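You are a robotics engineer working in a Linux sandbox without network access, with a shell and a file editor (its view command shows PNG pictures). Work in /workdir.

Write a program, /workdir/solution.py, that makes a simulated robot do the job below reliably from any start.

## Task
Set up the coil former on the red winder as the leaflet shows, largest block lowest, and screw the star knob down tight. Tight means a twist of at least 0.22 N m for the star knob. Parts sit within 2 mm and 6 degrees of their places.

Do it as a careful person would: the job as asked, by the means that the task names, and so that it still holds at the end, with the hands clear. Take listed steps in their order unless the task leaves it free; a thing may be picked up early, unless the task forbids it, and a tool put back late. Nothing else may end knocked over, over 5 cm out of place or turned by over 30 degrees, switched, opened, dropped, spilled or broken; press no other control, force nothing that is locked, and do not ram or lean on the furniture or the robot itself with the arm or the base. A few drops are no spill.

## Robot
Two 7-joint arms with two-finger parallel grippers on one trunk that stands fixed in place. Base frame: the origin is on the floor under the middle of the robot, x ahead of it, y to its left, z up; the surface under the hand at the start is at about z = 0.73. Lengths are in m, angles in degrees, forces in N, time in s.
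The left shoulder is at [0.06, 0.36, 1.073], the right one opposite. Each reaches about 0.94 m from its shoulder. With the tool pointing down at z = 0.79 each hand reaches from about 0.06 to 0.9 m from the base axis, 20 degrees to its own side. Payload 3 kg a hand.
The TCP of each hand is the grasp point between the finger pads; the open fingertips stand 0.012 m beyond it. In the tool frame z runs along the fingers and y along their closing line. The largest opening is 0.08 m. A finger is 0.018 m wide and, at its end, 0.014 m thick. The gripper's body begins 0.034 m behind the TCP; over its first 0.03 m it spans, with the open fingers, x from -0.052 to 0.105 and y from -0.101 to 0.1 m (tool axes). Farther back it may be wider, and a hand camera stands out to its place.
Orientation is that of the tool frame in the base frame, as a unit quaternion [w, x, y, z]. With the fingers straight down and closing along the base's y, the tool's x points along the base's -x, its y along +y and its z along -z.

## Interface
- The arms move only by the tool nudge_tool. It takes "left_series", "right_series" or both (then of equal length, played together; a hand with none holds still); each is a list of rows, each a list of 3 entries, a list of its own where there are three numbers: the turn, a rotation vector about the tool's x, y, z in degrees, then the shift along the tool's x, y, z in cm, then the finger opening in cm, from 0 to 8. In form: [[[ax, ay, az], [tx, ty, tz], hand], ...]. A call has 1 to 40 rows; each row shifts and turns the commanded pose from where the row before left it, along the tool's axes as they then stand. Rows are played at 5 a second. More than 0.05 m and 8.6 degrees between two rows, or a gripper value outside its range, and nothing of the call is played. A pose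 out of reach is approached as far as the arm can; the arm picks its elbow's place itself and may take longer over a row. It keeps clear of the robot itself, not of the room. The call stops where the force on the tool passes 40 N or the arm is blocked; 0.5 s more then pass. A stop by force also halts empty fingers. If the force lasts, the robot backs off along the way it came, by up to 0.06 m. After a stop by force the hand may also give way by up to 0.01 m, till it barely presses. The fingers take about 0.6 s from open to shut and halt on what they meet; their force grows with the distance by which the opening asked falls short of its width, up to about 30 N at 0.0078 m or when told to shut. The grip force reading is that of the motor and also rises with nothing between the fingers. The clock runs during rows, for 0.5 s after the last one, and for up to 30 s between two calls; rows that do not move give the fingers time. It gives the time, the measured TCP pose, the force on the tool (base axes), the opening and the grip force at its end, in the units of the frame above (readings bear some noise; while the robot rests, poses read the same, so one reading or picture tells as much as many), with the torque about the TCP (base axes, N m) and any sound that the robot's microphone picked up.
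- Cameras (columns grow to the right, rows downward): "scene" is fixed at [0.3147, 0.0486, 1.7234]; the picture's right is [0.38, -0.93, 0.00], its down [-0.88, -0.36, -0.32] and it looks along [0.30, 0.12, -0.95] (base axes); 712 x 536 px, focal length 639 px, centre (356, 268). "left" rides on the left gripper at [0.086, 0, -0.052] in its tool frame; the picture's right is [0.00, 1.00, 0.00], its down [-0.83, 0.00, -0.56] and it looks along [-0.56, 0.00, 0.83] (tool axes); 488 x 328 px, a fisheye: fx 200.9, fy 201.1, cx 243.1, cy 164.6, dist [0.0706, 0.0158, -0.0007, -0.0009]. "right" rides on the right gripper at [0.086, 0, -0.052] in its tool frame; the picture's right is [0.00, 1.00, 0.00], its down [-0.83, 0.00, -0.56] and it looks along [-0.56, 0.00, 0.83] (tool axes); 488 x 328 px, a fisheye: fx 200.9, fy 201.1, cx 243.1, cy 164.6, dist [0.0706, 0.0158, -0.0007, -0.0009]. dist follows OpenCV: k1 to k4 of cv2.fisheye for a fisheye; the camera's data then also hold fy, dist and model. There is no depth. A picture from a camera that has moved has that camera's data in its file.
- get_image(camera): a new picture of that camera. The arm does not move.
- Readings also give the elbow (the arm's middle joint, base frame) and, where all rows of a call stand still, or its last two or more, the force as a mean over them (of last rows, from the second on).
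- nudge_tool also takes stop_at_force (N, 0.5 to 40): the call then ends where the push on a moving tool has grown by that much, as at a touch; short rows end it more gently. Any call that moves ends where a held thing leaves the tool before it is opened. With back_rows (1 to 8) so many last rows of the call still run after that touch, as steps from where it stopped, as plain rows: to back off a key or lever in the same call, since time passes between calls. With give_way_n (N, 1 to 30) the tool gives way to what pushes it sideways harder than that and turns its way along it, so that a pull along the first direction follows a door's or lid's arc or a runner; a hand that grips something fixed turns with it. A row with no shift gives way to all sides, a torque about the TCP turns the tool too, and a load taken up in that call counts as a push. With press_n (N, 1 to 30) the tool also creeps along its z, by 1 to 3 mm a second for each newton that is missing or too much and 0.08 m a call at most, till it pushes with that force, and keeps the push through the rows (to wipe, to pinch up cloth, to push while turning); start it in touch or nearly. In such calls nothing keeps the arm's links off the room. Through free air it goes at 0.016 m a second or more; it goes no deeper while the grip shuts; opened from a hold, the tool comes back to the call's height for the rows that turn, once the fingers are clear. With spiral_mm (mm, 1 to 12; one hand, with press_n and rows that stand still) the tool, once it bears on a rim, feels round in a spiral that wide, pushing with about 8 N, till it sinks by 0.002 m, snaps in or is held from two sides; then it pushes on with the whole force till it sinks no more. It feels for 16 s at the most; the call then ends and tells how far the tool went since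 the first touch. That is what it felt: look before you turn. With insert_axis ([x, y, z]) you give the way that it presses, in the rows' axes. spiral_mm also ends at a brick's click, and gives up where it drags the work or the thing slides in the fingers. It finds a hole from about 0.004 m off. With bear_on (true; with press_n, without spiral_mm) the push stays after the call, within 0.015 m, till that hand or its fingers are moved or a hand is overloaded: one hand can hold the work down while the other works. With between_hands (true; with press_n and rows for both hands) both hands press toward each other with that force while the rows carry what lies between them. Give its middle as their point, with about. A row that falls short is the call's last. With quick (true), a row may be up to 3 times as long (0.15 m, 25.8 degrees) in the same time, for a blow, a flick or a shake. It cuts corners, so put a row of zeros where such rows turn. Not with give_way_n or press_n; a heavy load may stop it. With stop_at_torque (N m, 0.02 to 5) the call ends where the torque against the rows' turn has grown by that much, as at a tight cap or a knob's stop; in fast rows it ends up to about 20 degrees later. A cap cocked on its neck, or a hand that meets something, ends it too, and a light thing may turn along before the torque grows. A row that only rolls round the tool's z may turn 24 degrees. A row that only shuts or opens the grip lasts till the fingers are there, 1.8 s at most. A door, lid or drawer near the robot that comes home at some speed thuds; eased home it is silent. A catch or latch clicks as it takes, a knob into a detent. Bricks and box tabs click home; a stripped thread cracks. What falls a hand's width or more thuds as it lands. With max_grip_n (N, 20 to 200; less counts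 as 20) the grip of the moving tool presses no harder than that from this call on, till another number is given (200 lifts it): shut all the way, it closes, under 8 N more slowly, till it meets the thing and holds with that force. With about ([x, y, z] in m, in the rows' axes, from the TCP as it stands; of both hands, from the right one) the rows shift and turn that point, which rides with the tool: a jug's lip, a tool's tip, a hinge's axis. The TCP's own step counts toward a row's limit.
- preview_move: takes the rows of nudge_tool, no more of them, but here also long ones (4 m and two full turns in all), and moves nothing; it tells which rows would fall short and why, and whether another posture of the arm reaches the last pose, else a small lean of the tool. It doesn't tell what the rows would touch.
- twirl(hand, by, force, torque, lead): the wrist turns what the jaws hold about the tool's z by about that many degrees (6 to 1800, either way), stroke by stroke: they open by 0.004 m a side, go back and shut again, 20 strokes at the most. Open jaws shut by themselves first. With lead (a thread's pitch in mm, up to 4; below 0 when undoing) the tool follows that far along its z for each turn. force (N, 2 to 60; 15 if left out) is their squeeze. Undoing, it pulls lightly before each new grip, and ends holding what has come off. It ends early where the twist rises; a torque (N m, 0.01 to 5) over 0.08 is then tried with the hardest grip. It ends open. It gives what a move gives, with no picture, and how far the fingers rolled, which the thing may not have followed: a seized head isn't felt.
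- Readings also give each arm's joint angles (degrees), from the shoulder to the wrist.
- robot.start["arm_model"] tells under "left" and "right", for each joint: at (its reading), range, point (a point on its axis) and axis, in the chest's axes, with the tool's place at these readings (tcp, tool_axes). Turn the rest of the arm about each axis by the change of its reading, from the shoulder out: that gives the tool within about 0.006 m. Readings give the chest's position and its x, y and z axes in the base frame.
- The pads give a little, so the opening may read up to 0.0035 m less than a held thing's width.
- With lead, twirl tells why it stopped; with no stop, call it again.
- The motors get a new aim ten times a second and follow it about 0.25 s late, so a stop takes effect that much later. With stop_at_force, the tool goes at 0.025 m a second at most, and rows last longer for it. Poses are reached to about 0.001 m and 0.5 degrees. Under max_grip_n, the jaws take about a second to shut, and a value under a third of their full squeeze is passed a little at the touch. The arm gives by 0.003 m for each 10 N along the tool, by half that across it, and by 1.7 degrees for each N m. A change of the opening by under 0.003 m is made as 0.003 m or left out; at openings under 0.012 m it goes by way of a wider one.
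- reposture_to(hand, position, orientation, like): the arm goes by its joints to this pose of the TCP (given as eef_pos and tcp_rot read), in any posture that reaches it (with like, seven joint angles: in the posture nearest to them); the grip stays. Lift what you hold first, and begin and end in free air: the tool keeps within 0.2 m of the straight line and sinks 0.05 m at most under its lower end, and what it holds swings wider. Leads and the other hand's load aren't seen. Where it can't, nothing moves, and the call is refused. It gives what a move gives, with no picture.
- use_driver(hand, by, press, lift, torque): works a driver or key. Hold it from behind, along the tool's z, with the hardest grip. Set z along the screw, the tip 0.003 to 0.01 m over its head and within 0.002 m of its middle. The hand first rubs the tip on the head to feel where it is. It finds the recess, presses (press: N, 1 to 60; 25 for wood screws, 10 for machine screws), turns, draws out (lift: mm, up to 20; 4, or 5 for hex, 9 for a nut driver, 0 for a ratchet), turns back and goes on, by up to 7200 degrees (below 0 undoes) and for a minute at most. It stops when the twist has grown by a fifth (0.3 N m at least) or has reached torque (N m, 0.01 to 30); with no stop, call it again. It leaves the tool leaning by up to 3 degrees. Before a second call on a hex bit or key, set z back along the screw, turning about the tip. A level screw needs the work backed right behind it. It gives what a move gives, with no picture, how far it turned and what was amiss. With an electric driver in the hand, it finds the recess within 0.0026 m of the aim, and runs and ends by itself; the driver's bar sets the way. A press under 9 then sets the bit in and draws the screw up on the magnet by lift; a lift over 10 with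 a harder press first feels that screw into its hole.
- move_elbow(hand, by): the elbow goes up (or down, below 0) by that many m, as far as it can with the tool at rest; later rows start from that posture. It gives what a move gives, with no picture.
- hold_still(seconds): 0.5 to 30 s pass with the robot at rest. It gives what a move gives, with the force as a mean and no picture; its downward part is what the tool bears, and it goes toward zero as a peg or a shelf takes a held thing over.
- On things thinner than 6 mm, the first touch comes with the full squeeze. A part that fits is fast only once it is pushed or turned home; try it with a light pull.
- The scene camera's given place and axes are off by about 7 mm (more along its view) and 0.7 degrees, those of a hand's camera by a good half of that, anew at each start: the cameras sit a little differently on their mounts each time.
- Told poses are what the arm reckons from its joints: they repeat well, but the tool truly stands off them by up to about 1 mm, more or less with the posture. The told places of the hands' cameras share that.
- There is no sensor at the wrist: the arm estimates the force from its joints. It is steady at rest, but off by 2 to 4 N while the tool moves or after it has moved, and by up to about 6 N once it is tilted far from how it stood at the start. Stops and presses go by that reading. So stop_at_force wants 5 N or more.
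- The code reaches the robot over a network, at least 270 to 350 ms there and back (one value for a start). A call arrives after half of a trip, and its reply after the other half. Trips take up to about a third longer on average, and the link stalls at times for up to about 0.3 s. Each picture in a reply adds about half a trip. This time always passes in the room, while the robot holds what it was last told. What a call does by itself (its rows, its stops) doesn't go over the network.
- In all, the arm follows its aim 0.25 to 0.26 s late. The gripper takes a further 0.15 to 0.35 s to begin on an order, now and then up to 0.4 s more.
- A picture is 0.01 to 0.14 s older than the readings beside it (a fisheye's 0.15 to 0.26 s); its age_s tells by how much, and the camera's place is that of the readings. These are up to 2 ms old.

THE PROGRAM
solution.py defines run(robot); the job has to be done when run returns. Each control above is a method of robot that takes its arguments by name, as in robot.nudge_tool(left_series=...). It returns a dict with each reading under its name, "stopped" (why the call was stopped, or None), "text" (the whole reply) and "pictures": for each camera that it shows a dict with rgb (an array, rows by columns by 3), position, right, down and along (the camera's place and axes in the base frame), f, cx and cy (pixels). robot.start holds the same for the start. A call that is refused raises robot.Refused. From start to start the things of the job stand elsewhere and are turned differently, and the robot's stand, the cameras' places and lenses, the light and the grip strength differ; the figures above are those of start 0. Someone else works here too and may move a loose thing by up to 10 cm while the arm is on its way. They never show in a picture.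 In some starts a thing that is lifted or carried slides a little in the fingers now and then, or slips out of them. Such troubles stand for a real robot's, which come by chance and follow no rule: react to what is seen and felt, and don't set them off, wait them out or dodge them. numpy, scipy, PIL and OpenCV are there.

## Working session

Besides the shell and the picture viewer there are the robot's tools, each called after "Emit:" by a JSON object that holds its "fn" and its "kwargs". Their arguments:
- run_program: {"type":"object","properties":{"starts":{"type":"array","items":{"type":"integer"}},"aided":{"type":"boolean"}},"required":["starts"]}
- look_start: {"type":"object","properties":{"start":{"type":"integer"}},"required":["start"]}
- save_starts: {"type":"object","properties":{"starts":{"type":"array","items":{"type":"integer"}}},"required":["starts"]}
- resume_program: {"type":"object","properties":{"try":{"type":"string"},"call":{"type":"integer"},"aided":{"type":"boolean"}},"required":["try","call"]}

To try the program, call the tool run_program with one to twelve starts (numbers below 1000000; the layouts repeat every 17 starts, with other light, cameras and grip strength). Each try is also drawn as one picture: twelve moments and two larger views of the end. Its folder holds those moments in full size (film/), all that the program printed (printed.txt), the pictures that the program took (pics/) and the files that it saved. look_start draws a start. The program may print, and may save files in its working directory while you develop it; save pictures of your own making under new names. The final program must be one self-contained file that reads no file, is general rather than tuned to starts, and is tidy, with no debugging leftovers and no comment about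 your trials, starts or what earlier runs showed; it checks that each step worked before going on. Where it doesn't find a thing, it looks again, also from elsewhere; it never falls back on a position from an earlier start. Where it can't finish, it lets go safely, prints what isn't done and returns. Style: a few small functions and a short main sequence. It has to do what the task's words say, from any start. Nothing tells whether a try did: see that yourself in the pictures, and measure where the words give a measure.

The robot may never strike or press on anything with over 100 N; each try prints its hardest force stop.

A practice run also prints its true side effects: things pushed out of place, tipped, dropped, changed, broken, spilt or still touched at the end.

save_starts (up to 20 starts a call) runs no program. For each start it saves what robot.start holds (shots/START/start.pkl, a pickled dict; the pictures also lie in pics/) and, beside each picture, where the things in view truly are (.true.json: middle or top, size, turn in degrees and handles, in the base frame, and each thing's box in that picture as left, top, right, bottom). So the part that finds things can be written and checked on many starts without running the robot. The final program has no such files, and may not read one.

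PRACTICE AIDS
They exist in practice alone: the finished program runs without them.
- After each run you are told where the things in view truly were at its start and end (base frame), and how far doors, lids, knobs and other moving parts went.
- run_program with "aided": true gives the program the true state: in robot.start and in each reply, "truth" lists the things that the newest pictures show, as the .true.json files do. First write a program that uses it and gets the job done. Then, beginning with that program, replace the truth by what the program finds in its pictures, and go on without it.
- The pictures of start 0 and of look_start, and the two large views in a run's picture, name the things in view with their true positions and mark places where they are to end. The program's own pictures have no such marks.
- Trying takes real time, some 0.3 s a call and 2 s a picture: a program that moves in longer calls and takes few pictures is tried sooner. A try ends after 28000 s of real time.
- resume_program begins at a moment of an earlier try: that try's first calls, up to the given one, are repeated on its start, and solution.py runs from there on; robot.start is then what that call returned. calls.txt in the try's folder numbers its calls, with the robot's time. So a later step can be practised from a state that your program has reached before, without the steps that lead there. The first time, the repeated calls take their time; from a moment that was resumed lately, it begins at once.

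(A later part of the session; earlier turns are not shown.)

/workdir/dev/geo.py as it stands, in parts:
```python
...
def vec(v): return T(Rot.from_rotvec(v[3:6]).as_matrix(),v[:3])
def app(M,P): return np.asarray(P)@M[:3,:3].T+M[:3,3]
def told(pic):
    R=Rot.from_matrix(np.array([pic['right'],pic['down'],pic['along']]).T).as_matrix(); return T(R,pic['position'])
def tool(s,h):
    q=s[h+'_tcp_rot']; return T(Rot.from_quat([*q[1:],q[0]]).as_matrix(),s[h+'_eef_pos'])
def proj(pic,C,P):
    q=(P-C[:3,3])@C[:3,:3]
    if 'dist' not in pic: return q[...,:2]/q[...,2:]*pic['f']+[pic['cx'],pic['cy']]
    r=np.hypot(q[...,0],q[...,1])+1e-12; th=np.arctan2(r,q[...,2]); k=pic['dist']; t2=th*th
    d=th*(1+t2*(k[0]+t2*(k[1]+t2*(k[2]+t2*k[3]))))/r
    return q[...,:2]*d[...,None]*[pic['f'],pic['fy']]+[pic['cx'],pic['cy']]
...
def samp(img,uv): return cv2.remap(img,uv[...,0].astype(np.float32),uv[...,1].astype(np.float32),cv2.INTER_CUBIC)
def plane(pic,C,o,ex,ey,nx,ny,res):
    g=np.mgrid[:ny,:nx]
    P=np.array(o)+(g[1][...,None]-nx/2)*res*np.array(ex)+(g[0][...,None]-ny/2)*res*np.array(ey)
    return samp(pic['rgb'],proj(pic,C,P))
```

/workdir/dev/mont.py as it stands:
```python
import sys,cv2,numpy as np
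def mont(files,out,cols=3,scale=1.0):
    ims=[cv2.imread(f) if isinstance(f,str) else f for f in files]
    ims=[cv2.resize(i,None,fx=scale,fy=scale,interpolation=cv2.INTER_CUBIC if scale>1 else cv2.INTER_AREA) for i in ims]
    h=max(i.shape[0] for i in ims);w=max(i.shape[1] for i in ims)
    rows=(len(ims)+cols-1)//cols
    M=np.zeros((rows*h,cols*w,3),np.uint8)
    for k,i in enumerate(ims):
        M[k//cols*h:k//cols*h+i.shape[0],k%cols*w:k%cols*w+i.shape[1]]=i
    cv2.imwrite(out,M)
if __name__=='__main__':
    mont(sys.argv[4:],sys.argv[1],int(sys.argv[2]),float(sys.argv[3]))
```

View /workdir/dev/m1.png

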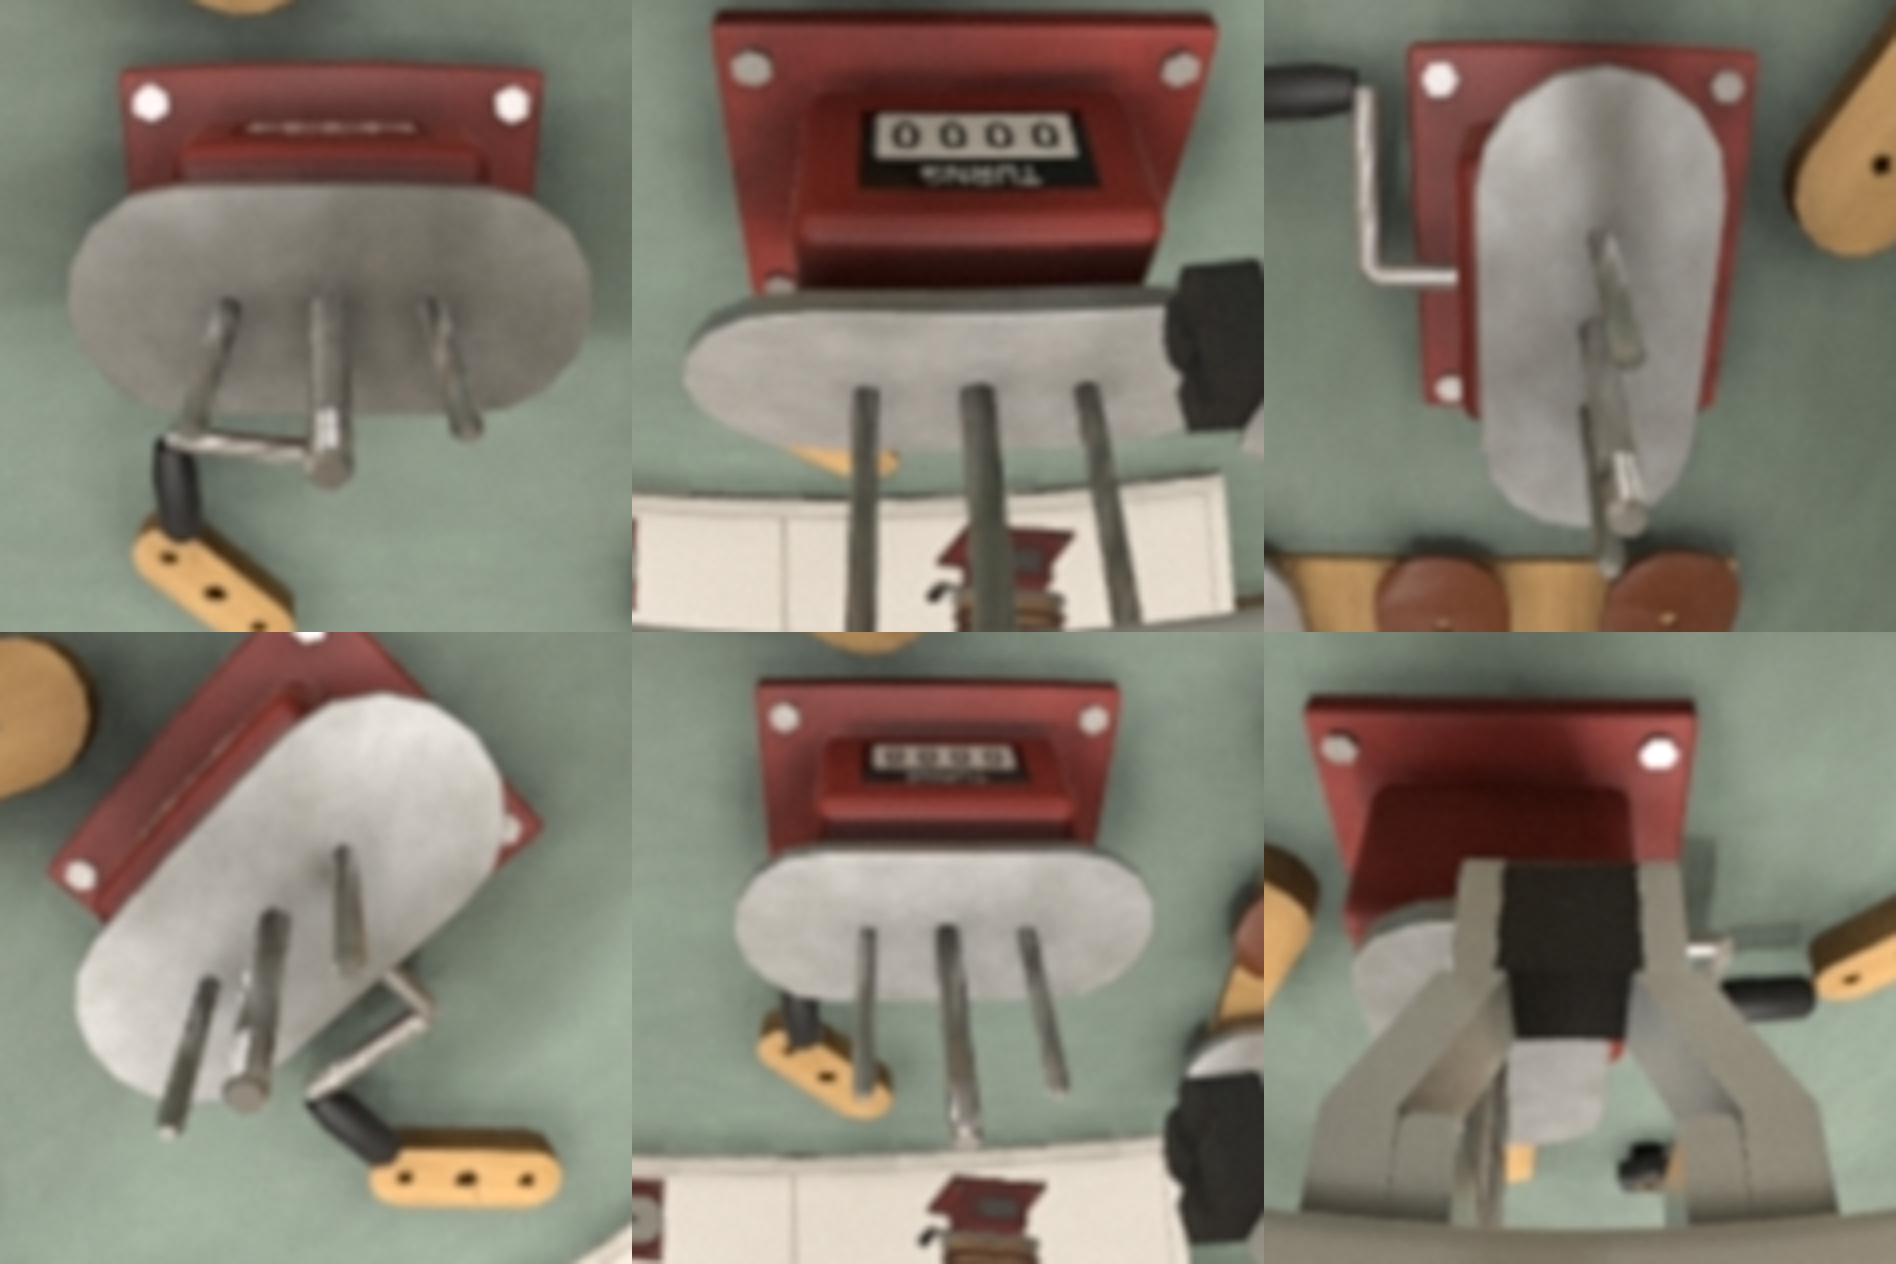

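```bash
cd /workdir/dev; cat > t2.py <<'E'
from geo import *
np.set_printoptions(precision=4,suppress=True,linewidth=150)
L=pickle.load(open('../runs/003_start0/log.pkl','rb'))
P=[r['pictures']['left'] for s,r in L[:-1]]
tiles={1:((160,40),(0,0)),12:((180,160),(632,0)),3:((180,55),(1264,0)),6:((160,50),(0,632)),11:((180,115),(632,632)),22:((165,170),(1264,632))}
obs={'bolt--':{1:(150,102),11:(784,717),6:(80,876),12:(751,68),3:(1727,87)},
'bolt-+':{1:(512,104),11:(1094,720),12:(1181,69),22:(1339,748)},
'bolt++':{22:(1659,753),3:(1449,388)},
'stud':{1:(329,466),11:(963,1138),6:(245,1092),3:(1629,515)},
'pin+':{1:(467,430),11:(1058,1088),6:(348,966)},
'pin-':{11:(866,1092),6:(171,1131),3:(1629,355)},
'base0':{11:(947,932),12:(978,390),6:(274,920)},
'base+':{11:(1026,933),12:(1087,389),6:(343,854),1:(432,305)},
'base-':{11:(868,933),12:(866,394),6:(209,986),1:(229,307),3:(1604,240)},
'elb':{6:(425,1015),3:(1372,274)},
'crank':{6:(312,1095),3:(1363,90),1:(172,437)},
'hend':{6:(385,1150),1:(181,532),22:(1812,996)}}
names=list(obs)
def uv(i,p): b,o=tiles[i]; return (np.array(p)-o+.5)/4-.5+b
def res(x):
    r=[]
    for k,n in enumerate(names):
        for i,p in obs[n].items(): r+=list(proj(P[i],told(P[i])@vec(x[:6]),x[6+3*k:9+3*k])-uv(i,p))
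    return np.r_[r,x[:3]/0.004*.3,x[3:6]/0.007*.3]
s=least_squares(res,np.r_[np.zeros(6),np.tile([.65,.22,.8],len(names))])
print(s.x[:6],np.std(s.fun))
for k,n in enumerate(names): print(n,s.x[6+3*k:9+3*k])
E
python3 t2.py
```

```text
[-0.0002 -0.0004 -0.0009  0.0025  0.0083 -0.0051] 0.2593114973250354
bolt-- [0.5885 0.1688 0.7423]
bolt-+ [0.5884 0.2729 0.742 ]
bolt++ [0.6722 0.2729 0.742 ]
stud [0.63   0.2203 0.8743]
pin+ [0.6302 0.2442 0.8612]
pin- [0.6307 0.1965 0.8611]
base0 [0.6299 0.2208 0.802 ]
base+ [0.6293 0.2445 0.8031]
base- [0.6297 0.1968 0.8029]
elb [0.691  0.2196 0.7686]
crank [0.6919 0.1692 0.7577]
hend [0.7308 0.1683 0.7552]
```

```bash
cd /workdir/dev; cat > t3.py <<'E'
from geo import *
from mont import mont
L=pickle.load(open('../runs/003_start0/log.pkl','rb'))
P=[r['pictures']['left'] for s,r in L[:-1]]
m=vec([-0.0002,-0.0004,-0.0009,0.0025,0.0083,-0.0051])
ims=[]
def grid(im,res):
    im=im[...,::-1].copy();h,w=im.shape[:2]
    for k in range(-10,11):
        for j in range(-10,11):
            cv2.circle(im,(int(w/2+k*.01/res),int(h/2+j*.01/res)),1,(255,0,0) if k and j else (0,255,255),-1)
    return im
for i,o in [(1,(.63,.22,.802)),(4,(.63,.22,.802)),(12,(.63,.22,.738)),(13,(.525,.168,.746)),(15,(.585,.407,.748)),(16,(.77,.41,.75))]:
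    ims.append(grid(plane(P[i],told(P[i])@m,o,(0,1,0),(1,0,0),600,560,.00025),.00025))
mont(ims,'m1.png',3,1)
E
python3 t3.py
```

```text
(no output)
```

View /workdir/dev/m1.png

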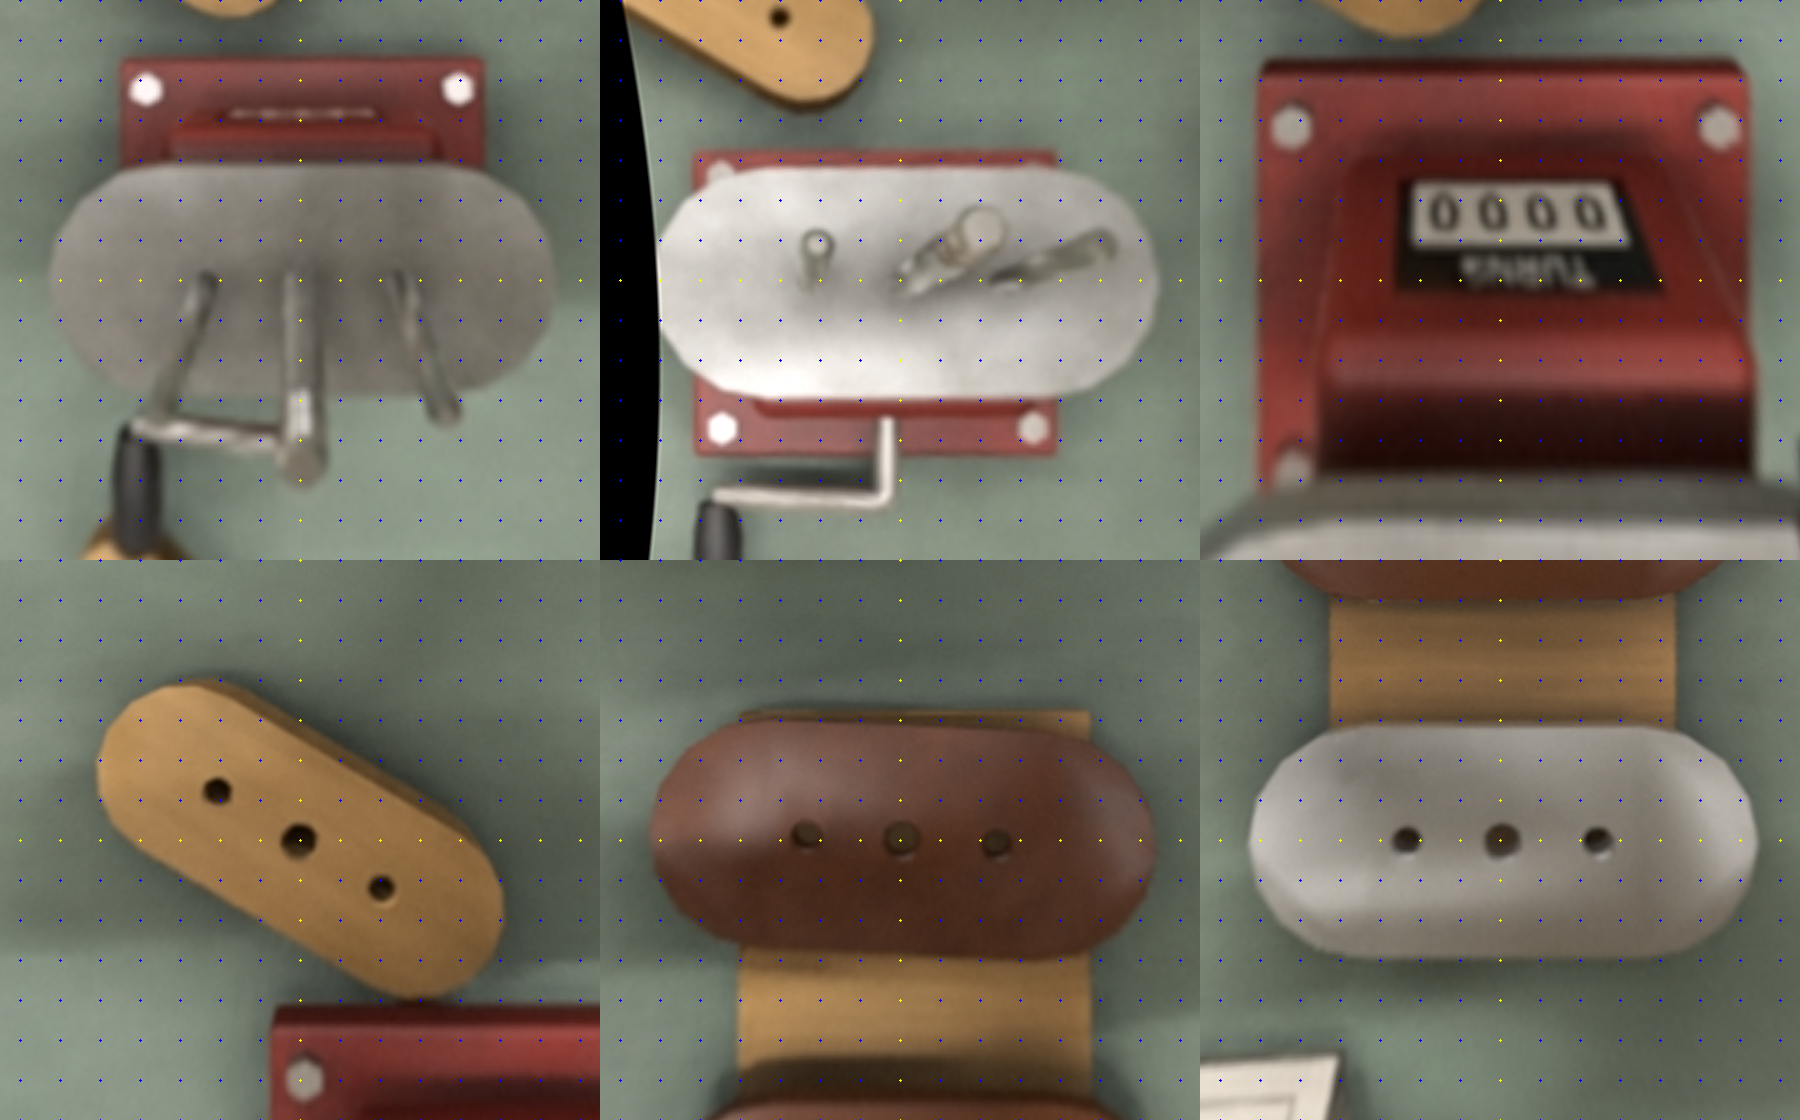

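```bash
cd /workdir/dev; cat >> geo.py <<'E'
def stadium(l,w):
    a=np.linspace(-np.pi/2,np.pi/2,9); e=np.c_[(l-w)/2+w/2*np.cos(a),w/2*np.sin(a)]; return np.r_[e,-e]
def rect(l,w): return np.array([[1,-1],[1,1],[-1,1],[-1,-1]])*[l/2,w/2]
def rim(poly,z,counts):
    P=[];Tn=[]
    for a,b,n in zip(poly,np.roll(poly,-1,0),counts):
        for t in (np.arange(n)+.5)/n: P.append([*(a+t*(b-a)),z]);Tn.append([*((b-a)/np.linalg.norm(b-a)),0])
    return np.array(P),np.array(Tn)
def hidden(P,eye,boxes):
    d=eye-P; out=np.zeros(len(P),bool)
    for lo,hi in boxes:
        t0=(np.array(lo)-P)/d;t1=(np.array(hi)-P)/d
        out|=np.maximum(np.minimum(t0,t1).max(1),0)<np.minimum(np.maximum(t0,t1).min(1),1)
    return out
def edge(pic,uv,n,reach):
    s=np.arange(-reach-1,reach+1.01,.25)
    pr=samp(pic['rgb'].astype(np.float32),uv[:,None]+n[:,None]*s[:,None])
    g=np.linalg.norm(pr[:,4:]-pr[:,:-4],axis=2);s=s[2:-2]
    pk=(g[:,1:-1]>=g[:,:-2])&(g[:,1:-1]>g[:,2:])
    sc=g[:,1:-1]*pk*np.exp(-.5*(s[1:-1]/reach*1.3)**2)
    k=sc.argmax(1)+1;i=np.arange(len(k))
    a,b,c=g[i,k-1],g[i,k],g[i,k+1]
    return s[k]+.25*np.clip(.5*(a-c)/(a-2*b+c-1e-6),-1,1),b*(sc.max(1)>0)
E
cat > t4.py <<'E'
from geo import *
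from mont import mont
import sys
np.set_printoptions(precision=2,suppress=True,linewidth=170)
L=pickle.load(open('../runs/003_start0/log.pkl','rb'))
P=[r['pictures']['left'] for s,r in L[:-1]]
TO=[tool(s,'left') for s,r in L[:-1]]
views=list(range(0,13))+[14,18]
# mount6, x,y,yaw, face l,w,z,thick, base l,w,z,z0, bolt l,w,z,r
x=np.r_[-0.0002,-0.0004,-0.0009,0.0025,0.0083,-0.0051,.63,.2205,np.pi/2,.127,.058,.802,.796,.124,.104,.738,.730,.104,.084,.742,.0048,.003,.004,.024,np.zeros(6*len(views))]
N=24
SC=([2]*8+[12])*2
def model(x,eye):
    out=[rim(stadium(*x[9:11]),x[11],SC),rim(stadium(*x[9:11]),x[12],SC),rim(rect(*x[13:15]),x[15],[14]*4),rim(rect(*x[13:15]),x[16],[14]*4)]
    a=np.arange(8)*np.pi/4
    out.append((np.vstack([np.c_[c[0]+x[20]*np.cos(a),c[1]+x[20]*np.sin(a),a*0+x[19]] for c in rect(*x[17:19])]),np.tile(np.c_[-np.sin(a),np.cos(a),a*0],(4,1))))
    p=[];t=[]
    for c,r in [(-x[23],x[21]),(0,x[22]),(x[23],x[21])]:
        d=eye[:2]-[c,0];d/=np.linalg.norm(d)
        for sg in (1,-1):
            for z in np.linspace(.806,.855,8): p.append([c-sg*d[1]*r,sg*d[0]*r,z]);t.append([0,0,sg])
    out.append((np.array(p),np.array(t)))
    return out
def Wp(x): return vec([x[6],x[7],0,0,0,x[8]])
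def cam(x,k): i=views[k]; return told(P[i])@vec(x[:6])@vec(x[N+6*k:N+6+6*k])
for it,reach in enumerate([3,2,1.5,1.5]):
    D=[];ims=[]
    for k,i in enumerate(views):
        C=cam(x,k);W=Wp(x);eye=app(np.linalg.inv(W),C[:3,3]);m=model(x,eye)
        ok=[]
        for a in (0,2):
            nr=np.c_[m[a][1][:,1],-m[a][1][:,0]];face=((eye[:2]-m[a][0][:,:2])*nr).sum(1)>0
            u0=proj(P[i],C,app(W,m[a][0]));u1=proj(P[i],C,app(W,m[a+1][0]));tt=proj(P[i],C,app(W,m[a][0]+1e-4*m[a][1]))-u0;tt/=np.linalg.norm(tt,axis=1)[:,None]
            gap=np.abs((u1-u0)[:,0]*tt[:,1]-(u1-u0)[:,1]*tt[:,0])*face
            ok+=[(gap<.3)|(gap>3.5),gap>3.5]
        ok+=[np.ones(32,bool),np.full(48,abs(eye[1])>.04)]
        grp=np.concatenate([np.full(len(o),j) for j,o in enumerate(ok)]);ok=np.concatenate(ok)
        Q=np.vstack([a for a,b in m]);Tn=np.vstack([b for a,b in m])
        ok&=~((grp>=2)&(grp<5)&hidden(Q,eye,[((-.045,-.037,.73),(.045,.037,.79)),((-.066,-.031,.794),(.066,.031,.803))]))
        ok&=~((grp<5)&hidden(Q,eye,[((c-.005,-.005,.803),(c+.005,.005,.876)) for c in (-.024,0,.024)]))
        iT=np.linalg.inv(TO[i]);ok&=~hidden(app(iT@W,Q),app(iT,C[:3,3]),[((-.013,.036,-.04),(.013,.07,.016)),((-.013,-.07,-.04),(.013,-.036,.016))])
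        uv=proj(P[i],C,app(W,Q));t=proj(P[i],C,app(W,Q+1e-4*Tn))-uv;n=np.c_[t[:,1],-t[:,0]]/np.linalg.norm(t,axis=1)[:,None]
        ok&=(uv[:,1]>5)&(uv[:,1]<300)&(np.linalg.norm(uv-[243,164],axis=1)<232)
        d,g=edge(P[i],uv,n,reach);ok&=g>10
        D.append((ok,(uv+n*d[:,None])[ok],n[ok],eye,grp[ok]))
    def res(x,sig):
        r=[]
        for k,i in enumerate(views):
            ok,e,n,eye,grp=D[k];key=(k,x[9:N].tobytes())
            if key not in cache: cache[key]=np.vstack([a for a,b in model(x,eye)])[ok]
            r.append(((proj(P[i],cam(x,k),app(Wp(x),cache[key]))-e)*n).sum(1)/.3)
        return np.r_[np.concatenate(r),x[:3]/.004,x[3:6]/.007,x[N:]/np.tile([sig]*3+[sig*3]*3,len(views))]
    cache={}
    sig=1e-6 if it<3 else 1e-4
    s=least_squares(res,x,args=(sig,),loss='soft_l1',x_scale=1e-3,max_nfev=15);x=s.x
    print(x[:N]*1000,np.median(np.abs(s.fun))*.3)
print(x[N:].reshape(-1,6)*1000)
g=np.concatenate([d[4] for d in D])
for j in range(6): r=s.fun[:len(g)][g==j]*.3;print(j,len(r),r.mean().round(2),r.std().round(2))
E
time python3 t4.py
```

```text
[   0.31   -0.61   -0.96    2.48    6.56   -5.21  630.39  220.82 1570.9   127.77   58.11  801.2   795.68  123.59  103.49  737.43  731.08  103.94   83.95  742.12    4.83
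    2.71    3.69   23.96] 0.18408539048741482
[   0.39   -0.89   -0.55    2.63    6.18   -5.39  630.42  220.83 1570.91  127.8    58.09  800.7   795.16  123.73  103.79  736.88  730.57  103.94   84.02  741.67    4.87
    2.73    3.63   24.  ] 0.17771820772613062
[   0.37   -0.86   -0.64    2.59    6.32   -5.38  630.43  220.83 1570.84  127.81   58.09  800.77  795.24  123.77  103.93  737.    730.69  103.93   84.05  741.72    4.85
    2.76    3.68   23.99] 0.17347643883483085
[   0.37   -0.59   -0.87    3.24    6.24   -5.16  630.39  220.81 1570.77  127.76   58.13  801.    795.42  123.74  104.17  737.26  730.91  103.96   84.11  741.94    4.85
    2.75    3.63   23.97] 0.15703497585259815
[[-0.07  0.06  0.04 -0.39 -0.04  0.06]
 [ 0.05  0.02  0.07 -0.09  0.15  0.05]
 [ 0.07 -0.03  0.01  0.05  0.12  0.11]
 [-0.14  0.06  0.03 -0.12 -0.11  0.03]
 [-0.04 -0.05 -0.03  0.1   0.04  0.05]
 [ 0.13 -0.02  0.    0.06  0.34  0.18]
 [-0.    0.05  0.   -0.03 -0.08 -0.12]
 [ 0.03 -0.   -0.01  0.    0.01 -0.11]
 [-0.08  0.05 -0.02 -0.11 -0.16 -0.21]
 [-0.07 -0.07  0.03  0.09 -0.35 -0.21]
 [ 0.05  0.03 -0.01 -0.01  0.06  0.05]
 [-0.   -0.02  0.02  0.07  0.08  0.13]
 [-0.06 -0.15 -0.04  0.41 -0.14  0.09]
 [ 0.01 -0.02 -0.02  0.07 -0.03  0.06]
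 [ 0.15  0.04 -0.1  -0.08  0.11 -0.28]]
0 523 0.01 0.24
1 39 -0.03 0.22
2 295 -0.06 0.42
3 28 -0.01 0.15
4 218 -0.01 0.22
5 298 -0.04 0.49
real	0m12.491s
user	0m14.511s
sys	0m0.080s
```

```bash
cd /workdir; cat > dev/base.py <<'E'
import numpy as np, pickle, time
from scipy.spatial.transform import Rotation as Rot
np.set_printoptions(suppress=True)
DOWN=np.diag([-1.,1,-1])
def down(yaw,pitch=0,roll=0): return Rot.from_euler('z',yaw,degrees=True).as_matrix()@DOWN@Rot.from_euler('YX',[pitch,roll],degrees=True).as_matrix()
def pose(s,h):
    q=s[h+'_tcp_rot']; return np.array(s[h+'_eef_pos']),Rot.from_quat([*q[1:],q[0]]).as_matrix()
class A:
    def __init__(s,robot,h='left'):
        s.r=robot;s.h=h;s.S=robot.start;s.log=[];s.cmd=pose(s.S,h);s.w=8
    def rep(s,tag=''):
        p1,R1=pose(s.S,s.h);p,R=s.cmd;h=s.h
        print(tag,p1,np.round((p1-p)*1000,1),np.round(Rot.from_matrix(R.T@R1).as_rotvec(degrees=True),1),'F',s.S[h+'_contact_force'],'M',s.S[h+'_moment'],s.S[h+'_width'],s.S[h+'_gripper_force'],s.S['stopped'] or '',
          {k:v for k,v in s.S.items() if not k.startswith(('left_','right_','chest','left j','right j')) and k not in('stopped','text','time','truth','pictures')} or '')
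    def go(s,p=None,R=None,w=None,step=.04,still=0,rebase=False,**kw):
        p0,R0=pose(s.S,s.h) if rebase else s.cmd
        p=p0 if p is None else np.array(p,float);R=R0 if R is None else R
        if w is not None: s.w=w
        rv=Rot.from_matrix(R0.T@R).as_rotvec(degrees=True)
        n=int(max(np.linalg.norm(p-p0)/step,np.linalg.norm(rv)/8))+1
        rows=[];Rk=R0
        for i in range(n):
            rows.append([list(rv/n),list(Rk.T@(p-p0)/n*100),s.w]); Rk=Rk@Rot.from_rotvec(rv/n,degrees=True).as_matrix()
        rows+=[[[0,0,0],[0,0,0],s.w]]*still
        s.S=s.r.nudge_tool(**{s.h+'_series':rows},**kw);s.cmd=(p,R);s.rep('go')
        if s.S['stopped'] or 'press_n' in kw: s.cmd=pose(s.S,s.h)
    def by(s,d,**kw): s.go(s.cmd[0]+d,**kw)
    def hold(s,t=.5): s.S=s.r.hold_still(seconds=t);s.rep(' h')
    def snap(s,c=None):
        r=s.r.get_image(camera=c or s.h);s.log.append((s.S,r));pickle.dump(s.log,open('log.pkl','wb'));return r
    def truth(s,name):
        t=[t for t in s.snap('scene')['truth']+s.snap()['truth'] if name in t['name']][0];print('   T',t['centre'],t['yaw'],t['tilt']);return np.array(t['centre']),t['yaw']
E
cat dev/base.py - > solution.py <<'E'
def run(robot):
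    a=A(robot)
    a.go([.63,.22,.96],down(-90));a.hold();a.hold(2)
    for i in range(5): a.by([0,0,-.002])
    for i in range(5): a.by([.0003,0,0])
    for i in range(5): a.by([0,-.0003,0])
    for i in range(3): a.by([0,0,0])
    for i in range(3): a.by([0,0,-.01],stop_at_force=6)
    a.go([.5,.235,.95],down(13),w=2)
    print('drag')
    p,y=a.truth('small')
    R=down(y-90,-15);print(R[:,2])
    a.go(p+[0,0,.04]-R[:,2]*.0,R)
    a.by([0,0,-.03],stop_at_force=6,step=.003)
    a.hold()
    a.by([-.06,0,0],step=.005,press_n=6,insert_axis=list(R.T@[0,0,-1]))
    a.by([0,0,.04]);a.truth('small')
    a.go([.5,.4,.9],down(0))
    p,y=a.truth('divider')
    R=down(0,0)
    a.go(p+[0,0,.03],R)
    a.by([0,0,-.03],stop_at_force=6,step=.003)
    a.hold()
    a.by([.025,0,0],step=.005,press_n=6,insert_axis=list(R.T@[0,0,-1]))
    a.by([0,0,.04]);a.truth('divider')
    p,y=a.truth('cheek')
    a.go(p+[0,0,.03],R)
    a.by([0,0,-.03],stop_at_force=6,step=.003)
    a.hold()
    a.by([-.015,0,0],step=.005)
    a.by([0,0,.04]);a.truth('cheek')
    a.go([.5,.4,.8],R,w=7)
    a.go([.5,.4,.745],R)
    for i in range(6): a.by([0,0,-.001],still=3)
    a.by([0,0,.1])
E
```

```text
(no output)
```

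Emit:
{"fn": "run_program", "kwargs": {"starts": [1], "aided": true}}

```text
start 1: the program ran to its end; ended at 82 s after 62 calls; force stops 1, the hardest at 40 N; side effects: none; picture: runs/004_start1/film.png
truly, at the start (base frame, m): large former block middle [0.754, 0.227, 0.738], turned 101.0 degrees; divider plate middle [0.59, 0.41, 0.746], turned -90.0 degrees; medium former block middle [0.748, 0.022, 0.738], turned -100.0 degrees; divider plate middle [0.685, 0.414, 0.746], turned -86.0 degrees; small former block middle [0.559, 0.235, 0.738], turned 103.0 degrees; cheek plate middle [0.764, 0.419, 0.747], turned -91.0 degrees; star knob middle [0.58, 0.14, 0.741], turned -30.0 degrees
truly, at the end (base frame, m): large former block middle [0.754, 0.227, 0.738], turned 101.0 degrees; divider plate middle [0.614, 0.41, 0.744], turned -90.0 degrees; medium former block middle [0.748, 0.022, 0.738], turned -100.0 degrees; divider plate middle [0.685, 0.414, 0.746], turned -86.0 degrees; small former block middle [0.556, 0.235, 0.738], turned 103.0 degrees; cheek plate middle [0.762, 0.419, 0.747], turned -90.0 degrees; star knob middle [0.58, 0.14, 0.741], turned -30.0 degrees
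[-1.3 -0.3 -2.6] [0.1 0.2 0.1] F [1.3, -0.7, 0.3] M [0.02, 0.1, -0.07] 0.0198 0.1  {'stops so far': '1, the hardest at 40 N'}
go [0.7625 0.4189 0.763 ] [-1.5 -0.1 16. ] [0.1 0.  0.1] F [1.3, 0.2, 1.4] M [-0.1, 0.2, -0.2] 0.0199 0.2 stopped in row 7 (left hand): the force on the tool changed by as much as was asked; the commanded pose now lies on the row's line, as far along as the tool got {'stops so far': '1, the hardest at 40 N', 'stopped in row 7 (left hand)': "the force on the tool changed by as much as was asked; the commanded pose now lies on the row's line, as far along as the tool got"}
 h [0.7626 0.4188 0.763 ] [ 0.1 -0.1  0. ] [-0.  -0.1  0. ] F [1.3, 0.1, 1.2] M [-0.1, 0.2, -0.2] 0.0198 0.0  {'stops so far': '1, the hardest at 40 N'}
go [0.748  0.419  0.7632] [0.5 0.1 0.2] [-0.  -0.1  0. ] F [1.8, 0.6, 0.4] M [-0.1, 0.33, -0.06] 0.0198 0.0  {'stops so far': '1, the hardest at 40 N'}
go [0.7474 0.4189 0.802 ] [-0.1  0.  -1. ] [ 0.  -0.  -0.1] F [-0.3, 0.5, -2.5] M [-0.19, -0.07, -0.14] 0.0198 0.1  {'stops so far': '1, the hardest at 40 N'}
   T [0.762, 0.419, 0.747] -90.0 0
go [0.4998 0.3998 0.7996] [-0.2 -0.2 -0.4] [-0.1  0.   0. ] F [2.6, 0.3, -1.0] M [-0.17, 0.24, -0.07] 0.0697 0.1  {'stops so far': '1, the hardest at 40 N'}
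go [0.5001 0.3997 0.746 ] [ 0.1 -0.3  1. ] [-0.1  0.2 -0.1] F [1.2, 0.5, 0.9] M [-0.21, 0.06, -0.09] 0.0697 0.0  {'stops so far': '1, the hardest at 40 N'}
go [0.5    0.3996 0.7448] [ 0.  -0.4  0.8] [-0.1  0.2  0. ] F [1.1, 0.4, 0.6] M [-0.18, 0.12, 0.01] 0.0697 0.0  {'stops so far': '1, the hardest at 40 N'}
go [0.5    0.3997 0.7431] [ 0.  -0.3  0.1] [-0.1  0.2  0. ] F [1.1, -0.1, 0.1] M [0.02, 0.14, 0.0] 0.0697 0.1  {'stops so far': '1, the hardest at 40 N'}
go [0.5001 0.3997 0.7426] [ 0.1 -0.3  0.6] [-0.1  0.1  0. ] F [1.0, 0.2, 1.0] M [-0.11, 0.18, -0.06] 0.0697 0.1  {'stops so far': '1, the hardest at 40 N'}
go [0.5003 0.3997 0.7426] [ 0.3 -0.3  1.6] [-0.1  0.1  0. ] F [1.2, 0.2, 2.4] M [-0.16, 0.16, -0.05] 0.0697 0.0  {'stops so far': '1, the hardest at 40 N'}
go [0.5004 0.3997 0.7426] [ 0.4 -0.3  2.6] [-0.1  0.   0. ] F [0.4, 0.3, 5.0] M [-0.24, 0.15, -0.1] 0.0697 0.1  {'stops so far': '1, the hardest at 40 N'}
go [0.5004 0.3997 0.7426] [ 0.4 -0.3  3.6] [-0.1  0.   0. ] F [-1.2, 0.1, 8.5] M [-0.09, 0.14, -0.05] 0.0697 0.0  {'stops so far': '1, the hardest at 40 N'}
go [0.4999 0.3989 0.8388] [-0.1 -1.1 -0.2] [0.  0.1 0. ] F [1.0, 1.2, -2.1] M [-0.2, 0.24, -0.05] 0.0697 0.1  {'stops so far': '1, the hardest at 40 N'}
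```

```bash
cd /workdir; head -42 $(ls -d runs/* | tail -1)/printed.txt | cut -c1-230
```

```text
go [0.6305 0.2198 0.9597] [ 0.5 -0.2 -0.3] [-0.2 -0.   0.2] F [-0.3, 0.8, 1.9] M [-0.1, -0.01, 0.08] 0.08 0.0  
 h [0.63   0.2195 0.9597] [ 0.  -0.5 -0.3] [-0.3 -0.   0. ] F [-0.3, 1.1, 1.8] M [-0.11, -0.05, -0.02] 0.08 0.0  
 h [0.63   0.2195 0.9597] [ 0.  -0.5 -0.3] [-0.2 -0.   0. ] F [-0.3, 1.2, 1.8] M [-0.12, -0.06, -0.01] 0.08 0.1  
go [0.63   0.2193 0.9583] [ 0.  -0.7  0.3] [-0.2 -0.   0. ] F [-0.2, 1.3, 1.9] M [-0.16, -0.13, -0.09] 0.08 0.0  
go [0.63   0.2195 0.9561] [ 0.  -0.5  0.1] [-0.2 -0.   0. ] F [0.1, 1.5, 1.4] M [-0.11, 0.14, -0.06] 0.08 0.0  
go [0.63   0.2195 0.954 ] [ 0.  -0.5  0. ] [-0.2 -0.   0. ] F [-0.2, 1.2, 1.4] M [-0.11, 0.02, 0.01] 0.08 0.1  
go [0.6301 0.2194 0.9521] [ 0.1 -0.6  0.1] [-0.2 -0.   0. ] F [0.4, 1.2, 1.7] M [-0.36, 0.11, -0.04] 0.08 0.2  
go [0.6303 0.2195 0.9499] [ 0.3 -0.5 -0.1] [-0.3 -0.   0. ] F [0.6, 1.6, 1.8] M [-0.23, 0.23, -0.03] 0.08 0.0  
go [0.6303 0.2195 0.9499] [ 0.  -0.5 -0.1] [-0.2 -0.   0. ] F [0.6, 1.5, 1.8] M [-0.22, 0.23, -0.03] 0.08 0.1  
go [0.6311 0.2199 0.9502] [ 0.5 -0.1  0.2] [-0.2 -0.   0. ] F [0.4, 1.4, 1.5] M [-0.24, 0.15, 0.11] 0.08 0.0  
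go [0.631  0.2198 0.9501] [ 0.1 -0.2  0.1] [-0.2 -0.   0. ] F [0.4, 1.3, 1.5] M [-0.23, 0.16, 0.1] 0.08 0.0  
go [0.631  0.2198 0.9501] [-0.2 -0.2  0.1] [-0.2 -0.   0. ] F [0.4, 1.4, 1.4] M [-0.24, 0.16, 0.1] 0.08 0.1  
go [0.631  0.2198 0.9501] [-0.5 -0.2  0.1] [-0.2 -0.   0. ] F [0.4, 1.3, 1.4] M [-0.23, 0.15, 0.1] 0.08 0.0  
go [0.6317 0.2191 0.9501] [ 0.2 -0.6  0.1] [-0.2 -0.   0. ] F [0.3, 1.2, 1.6] M [-0.15, 0.21, 0.08] 0.08 0.1  
go [0.6316 0.2192 0.95  ] [ 0.1 -0.2  0. ] [-0.2 -0.   0. ] F [0.4, 1.3, 1.6] M [-0.15, 0.21, 0.08] 0.08 0.1  
go [0.6316 0.2192 0.95  ] [0.1 0.1 0. ] [-0.2 -0.   0. ] F [0.3, 1.3, 1.6] M [-0.16, 0.2, 0.07] 0.08 0.0  
go [0.6316 0.2192 0.95  ] [0.1 0.4 0. ] [-0.2 -0.   0. ] F [0.3, 1.3, 1.5] M [-0.16, 0.2, 0.07] 0.08 0.1  
go [0.6314 0.2176 0.9501] [-0.1 -0.9  0.1] [-0.3 -0.   0. ] F [0.3, 1.6, 1.3] M [-0.08, 0.0, -0.01] 0.08 0.1  
go [0.6314 0.2177 0.95  ] [-0.1 -0.8  0. ] [-0.2 -0.   0. ] F [0.2, 1.7, 1.2] M [-0.08, 0.0, -0.01] 0.08 0.0  
go [0.6314 0.2177 0.95  ] [-0.1 -0.8  0. ] [-0.2 -0.   0. ] F [0.3, 1.6, 1.3] M [-0.09, 0.01, -0.01] 0.08 0.1  
go [0.6314 0.2177 0.95  ] [-0.1 -0.8  0. ] [-0.2 -0.   0. ] F [0.3, 1.6, 1.3] M [-0.08, 0.01, -0.01] 0.08 0.1  
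go [0.6315 0.2178 0.94  ] [ 0.  -0.7  0. ] [-0.2 -0.   0. ] F [0.4, 1.3, 1.7] M [-0.16, 0.02, 0.0] 0.08 0.0  
go [0.6312 0.218  0.9303] [-0.3 -0.5  0.3] [-0.3 -0.   0. ] F [0.7, 1.2, 2.0] M [-0.13, 0.02, -0.04] 0.08 0.2  
go [0.6314 0.218  0.9198] [-0.1 -0.5 -0.2] [-0.2 -0.   0. ] F [0.0, 0.1, 0.8] M [-0.04, 0.06, -0.05] 0.08 0.1  
go [0.5006 0.2354 0.95  ] [0.6 0.4 0. ] [ 0.   0.  -0.2] F [1.8, 0.8, -1.1] M [-0.04, 0.08, -0.07] 0.0198 0.0  
drag
   T [0.559, 0.235, 0.738] 103.0 0
[ 0.25218553  0.05822162 -0.96592583]
go [0.5597 0.2351 0.7781] [0.7 0.1 0.1] [ 0.  -0.   0.3] F [2.2, 1.3, 0.8] M [-0.2, 0.14, -0.1] 0.0198 0.0  
go [0.5594 0.2346 0.7612] [ 0.4 -0.4 13.2] [ 0.  -0.   0.3] F [1.5, 1.0, 1.2] M [-0.23, -0.03, -0.19] 0.0198 0.1 stopped in row 9 (left hand): the force on the tool changed by as much as was asked; the commanded pose now lies on t
 h [0.5596 0.2347 0.761 ] [ 0.2  0.1 -0.2] [0. 0. 0.] F [1.2, 1.1, 1.1] M [-0.28, -0.03, -0.24] 0.0198 0.0  
go [0.549  0.2344 0.7609] [49.6 -0.2 -0.3] [0. 0. 0.] F [-5.6, 1.6, 12.1] M [-0.5, 0.12, -0.17] 0.0199 0.2 stopped in row 4 (left hand): the force on the tool passed its limit at 40 N (the readings are from after the stop); the co
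go [0.5493 0.2345 0.8006] [ 0.3  0.1 -0.3] [0. 0. 0.] F [1.9, 1.4, -0.4] M [-0.24, 0.02, -0.01] 0.0198 0.1  {'stops so far': '1, the hardest at 40 N'}
   T [0.556, 0.235, 0.738] 103.0 0
go [0.5012 0.4004 0.9002] [1.2 0.4 0.2] [0.1 0.1 0.1] F [1.4, -0.9, 1.5] M [0.05, 0.09, -0.17] 0.0198 0.0  {'stops so far': '1, the hardest at 40 N'}
   T [0.59, 0.41, 0.746] -90.0 0
go [0.5906 0.4091 0.7761] [ 0.6 -0.9  0.1] [0.1 0.1 0. ] F [0.9, 0.2, -0.4] M [-0.1, 0.2, 0.06] 0.0198 0.0  {'stops so far': '1, the hardest at 40 N'}
go [0.5914 0.4096 0.7609] [ 1.4 -0.4 14.9] [ 0.1 -0.1  0. ] F [1.4, 0.2, -0.2] M [0.04, 0.3, -0.11] 0.0198 0.1 stopped in row 8 (left hand): the force on the tool changed by as much as was asked; the commanded pose now lies on the
 h [0.5911 0.4098 0.7608] [-0.3  0.2 -0.1] [0. 0. 0.] F [1.4, -0.3, -0.8] M [-0.02, 0.26, -0.08] 0.0198 0.0  {'stops so far': '1, the hardest at 40 N'}
go [0.6173 0.4097 0.7597] [ 0.9  0.1 -1.2] [-0.1  0.   0. ] F [-0.5, 1.4, 6.3] M [-0.24, 0.09, -0.07] 0.0198 0.0  {'stops so far': '1, the hardest at 40 N'}
go [0.6159 0.4103 0.7968] [-1.4  0.6 -2.9] [ 0.1 -0.  -0. ] F [1.1, 0.2, 0.4] M [-0.07, 0.22, -0.11] 0.0198 0.0  {'stops so far': '1, the hardest at 40 N'}
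   T [0.614, 0.41, 0.744] -90.0 13
```

```bash
cd /workdir; R=$(ls -d runs/* | tail -1); grep "40 N (the" $R/printed.txt | cut -c1-700; ls $R/pics/*.png $R/film | tr '\n' ' '; python3 -c "
import cv2,sys,glob
sys.path.insert(0,'dev')
from mont import mont
f=sorted(glob.glob('$R/pics/*left.png'));g=sorted(glob.glob('$R/pics/*scene.png'))
mont([cv2.imread(f[2]),cv2.imread(f[3]),cv2.imread(f[4]),cv2.resize(cv2.imread(g[2])[230:394,200:444],None,fx=2,fy=2)],'dev/m1.png',2,1.8)
"
```

```text
go [0.549  0.2344 0.7609] [49.6 -0.2 -0.3] [0. 0. 0.] F [-5.6, 1.6, 12.1] M [-0.5, 0.12, -0.17] 0.0199 0.2 stopped in row 4 (left hand): the force on the tool passed its limit at 40 N (the readings are from after the stop); the commanded pose is now the measured one {'stops so far': '1, the hardest at 40 N', 'stopped in row 4 (left hand)': 'the force on the tool passed its limit at 40 N (the readings are from after the stop); the commanded pose is now the measured one'}
runs/004_start1/pics/000_left.png runs/004_start1/pics/000_right.png runs/004_start1/pics/000_scene.png runs/004_start1/pics/031_scene.png runs/004_start1/pics/032_left.png runs/004_start1/pics/039_scene.png runs/004_start1/pics/040_left.png runs/004_start1/pics/042_scene.png runs/004_start1/pics/043_left.png runs/004_start1/pics/050_scene.png runs/004_start1/pics/051_left.png runs/004_start1/pics/052_scene.png runs/004_start1/pics/053_left.png runs/004_start1/pics/060_scene.png runs/004_start1/pics/061_left.png  runs/004_start1/film: 00_0s.png 01_13s.png 02_18s.png 03_29s.png 04_34s.png 05_43s.png 06_46s.png 07_56s.png 08_57s.png 09_66s.png 10_72s.png 11_82s.png 
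```

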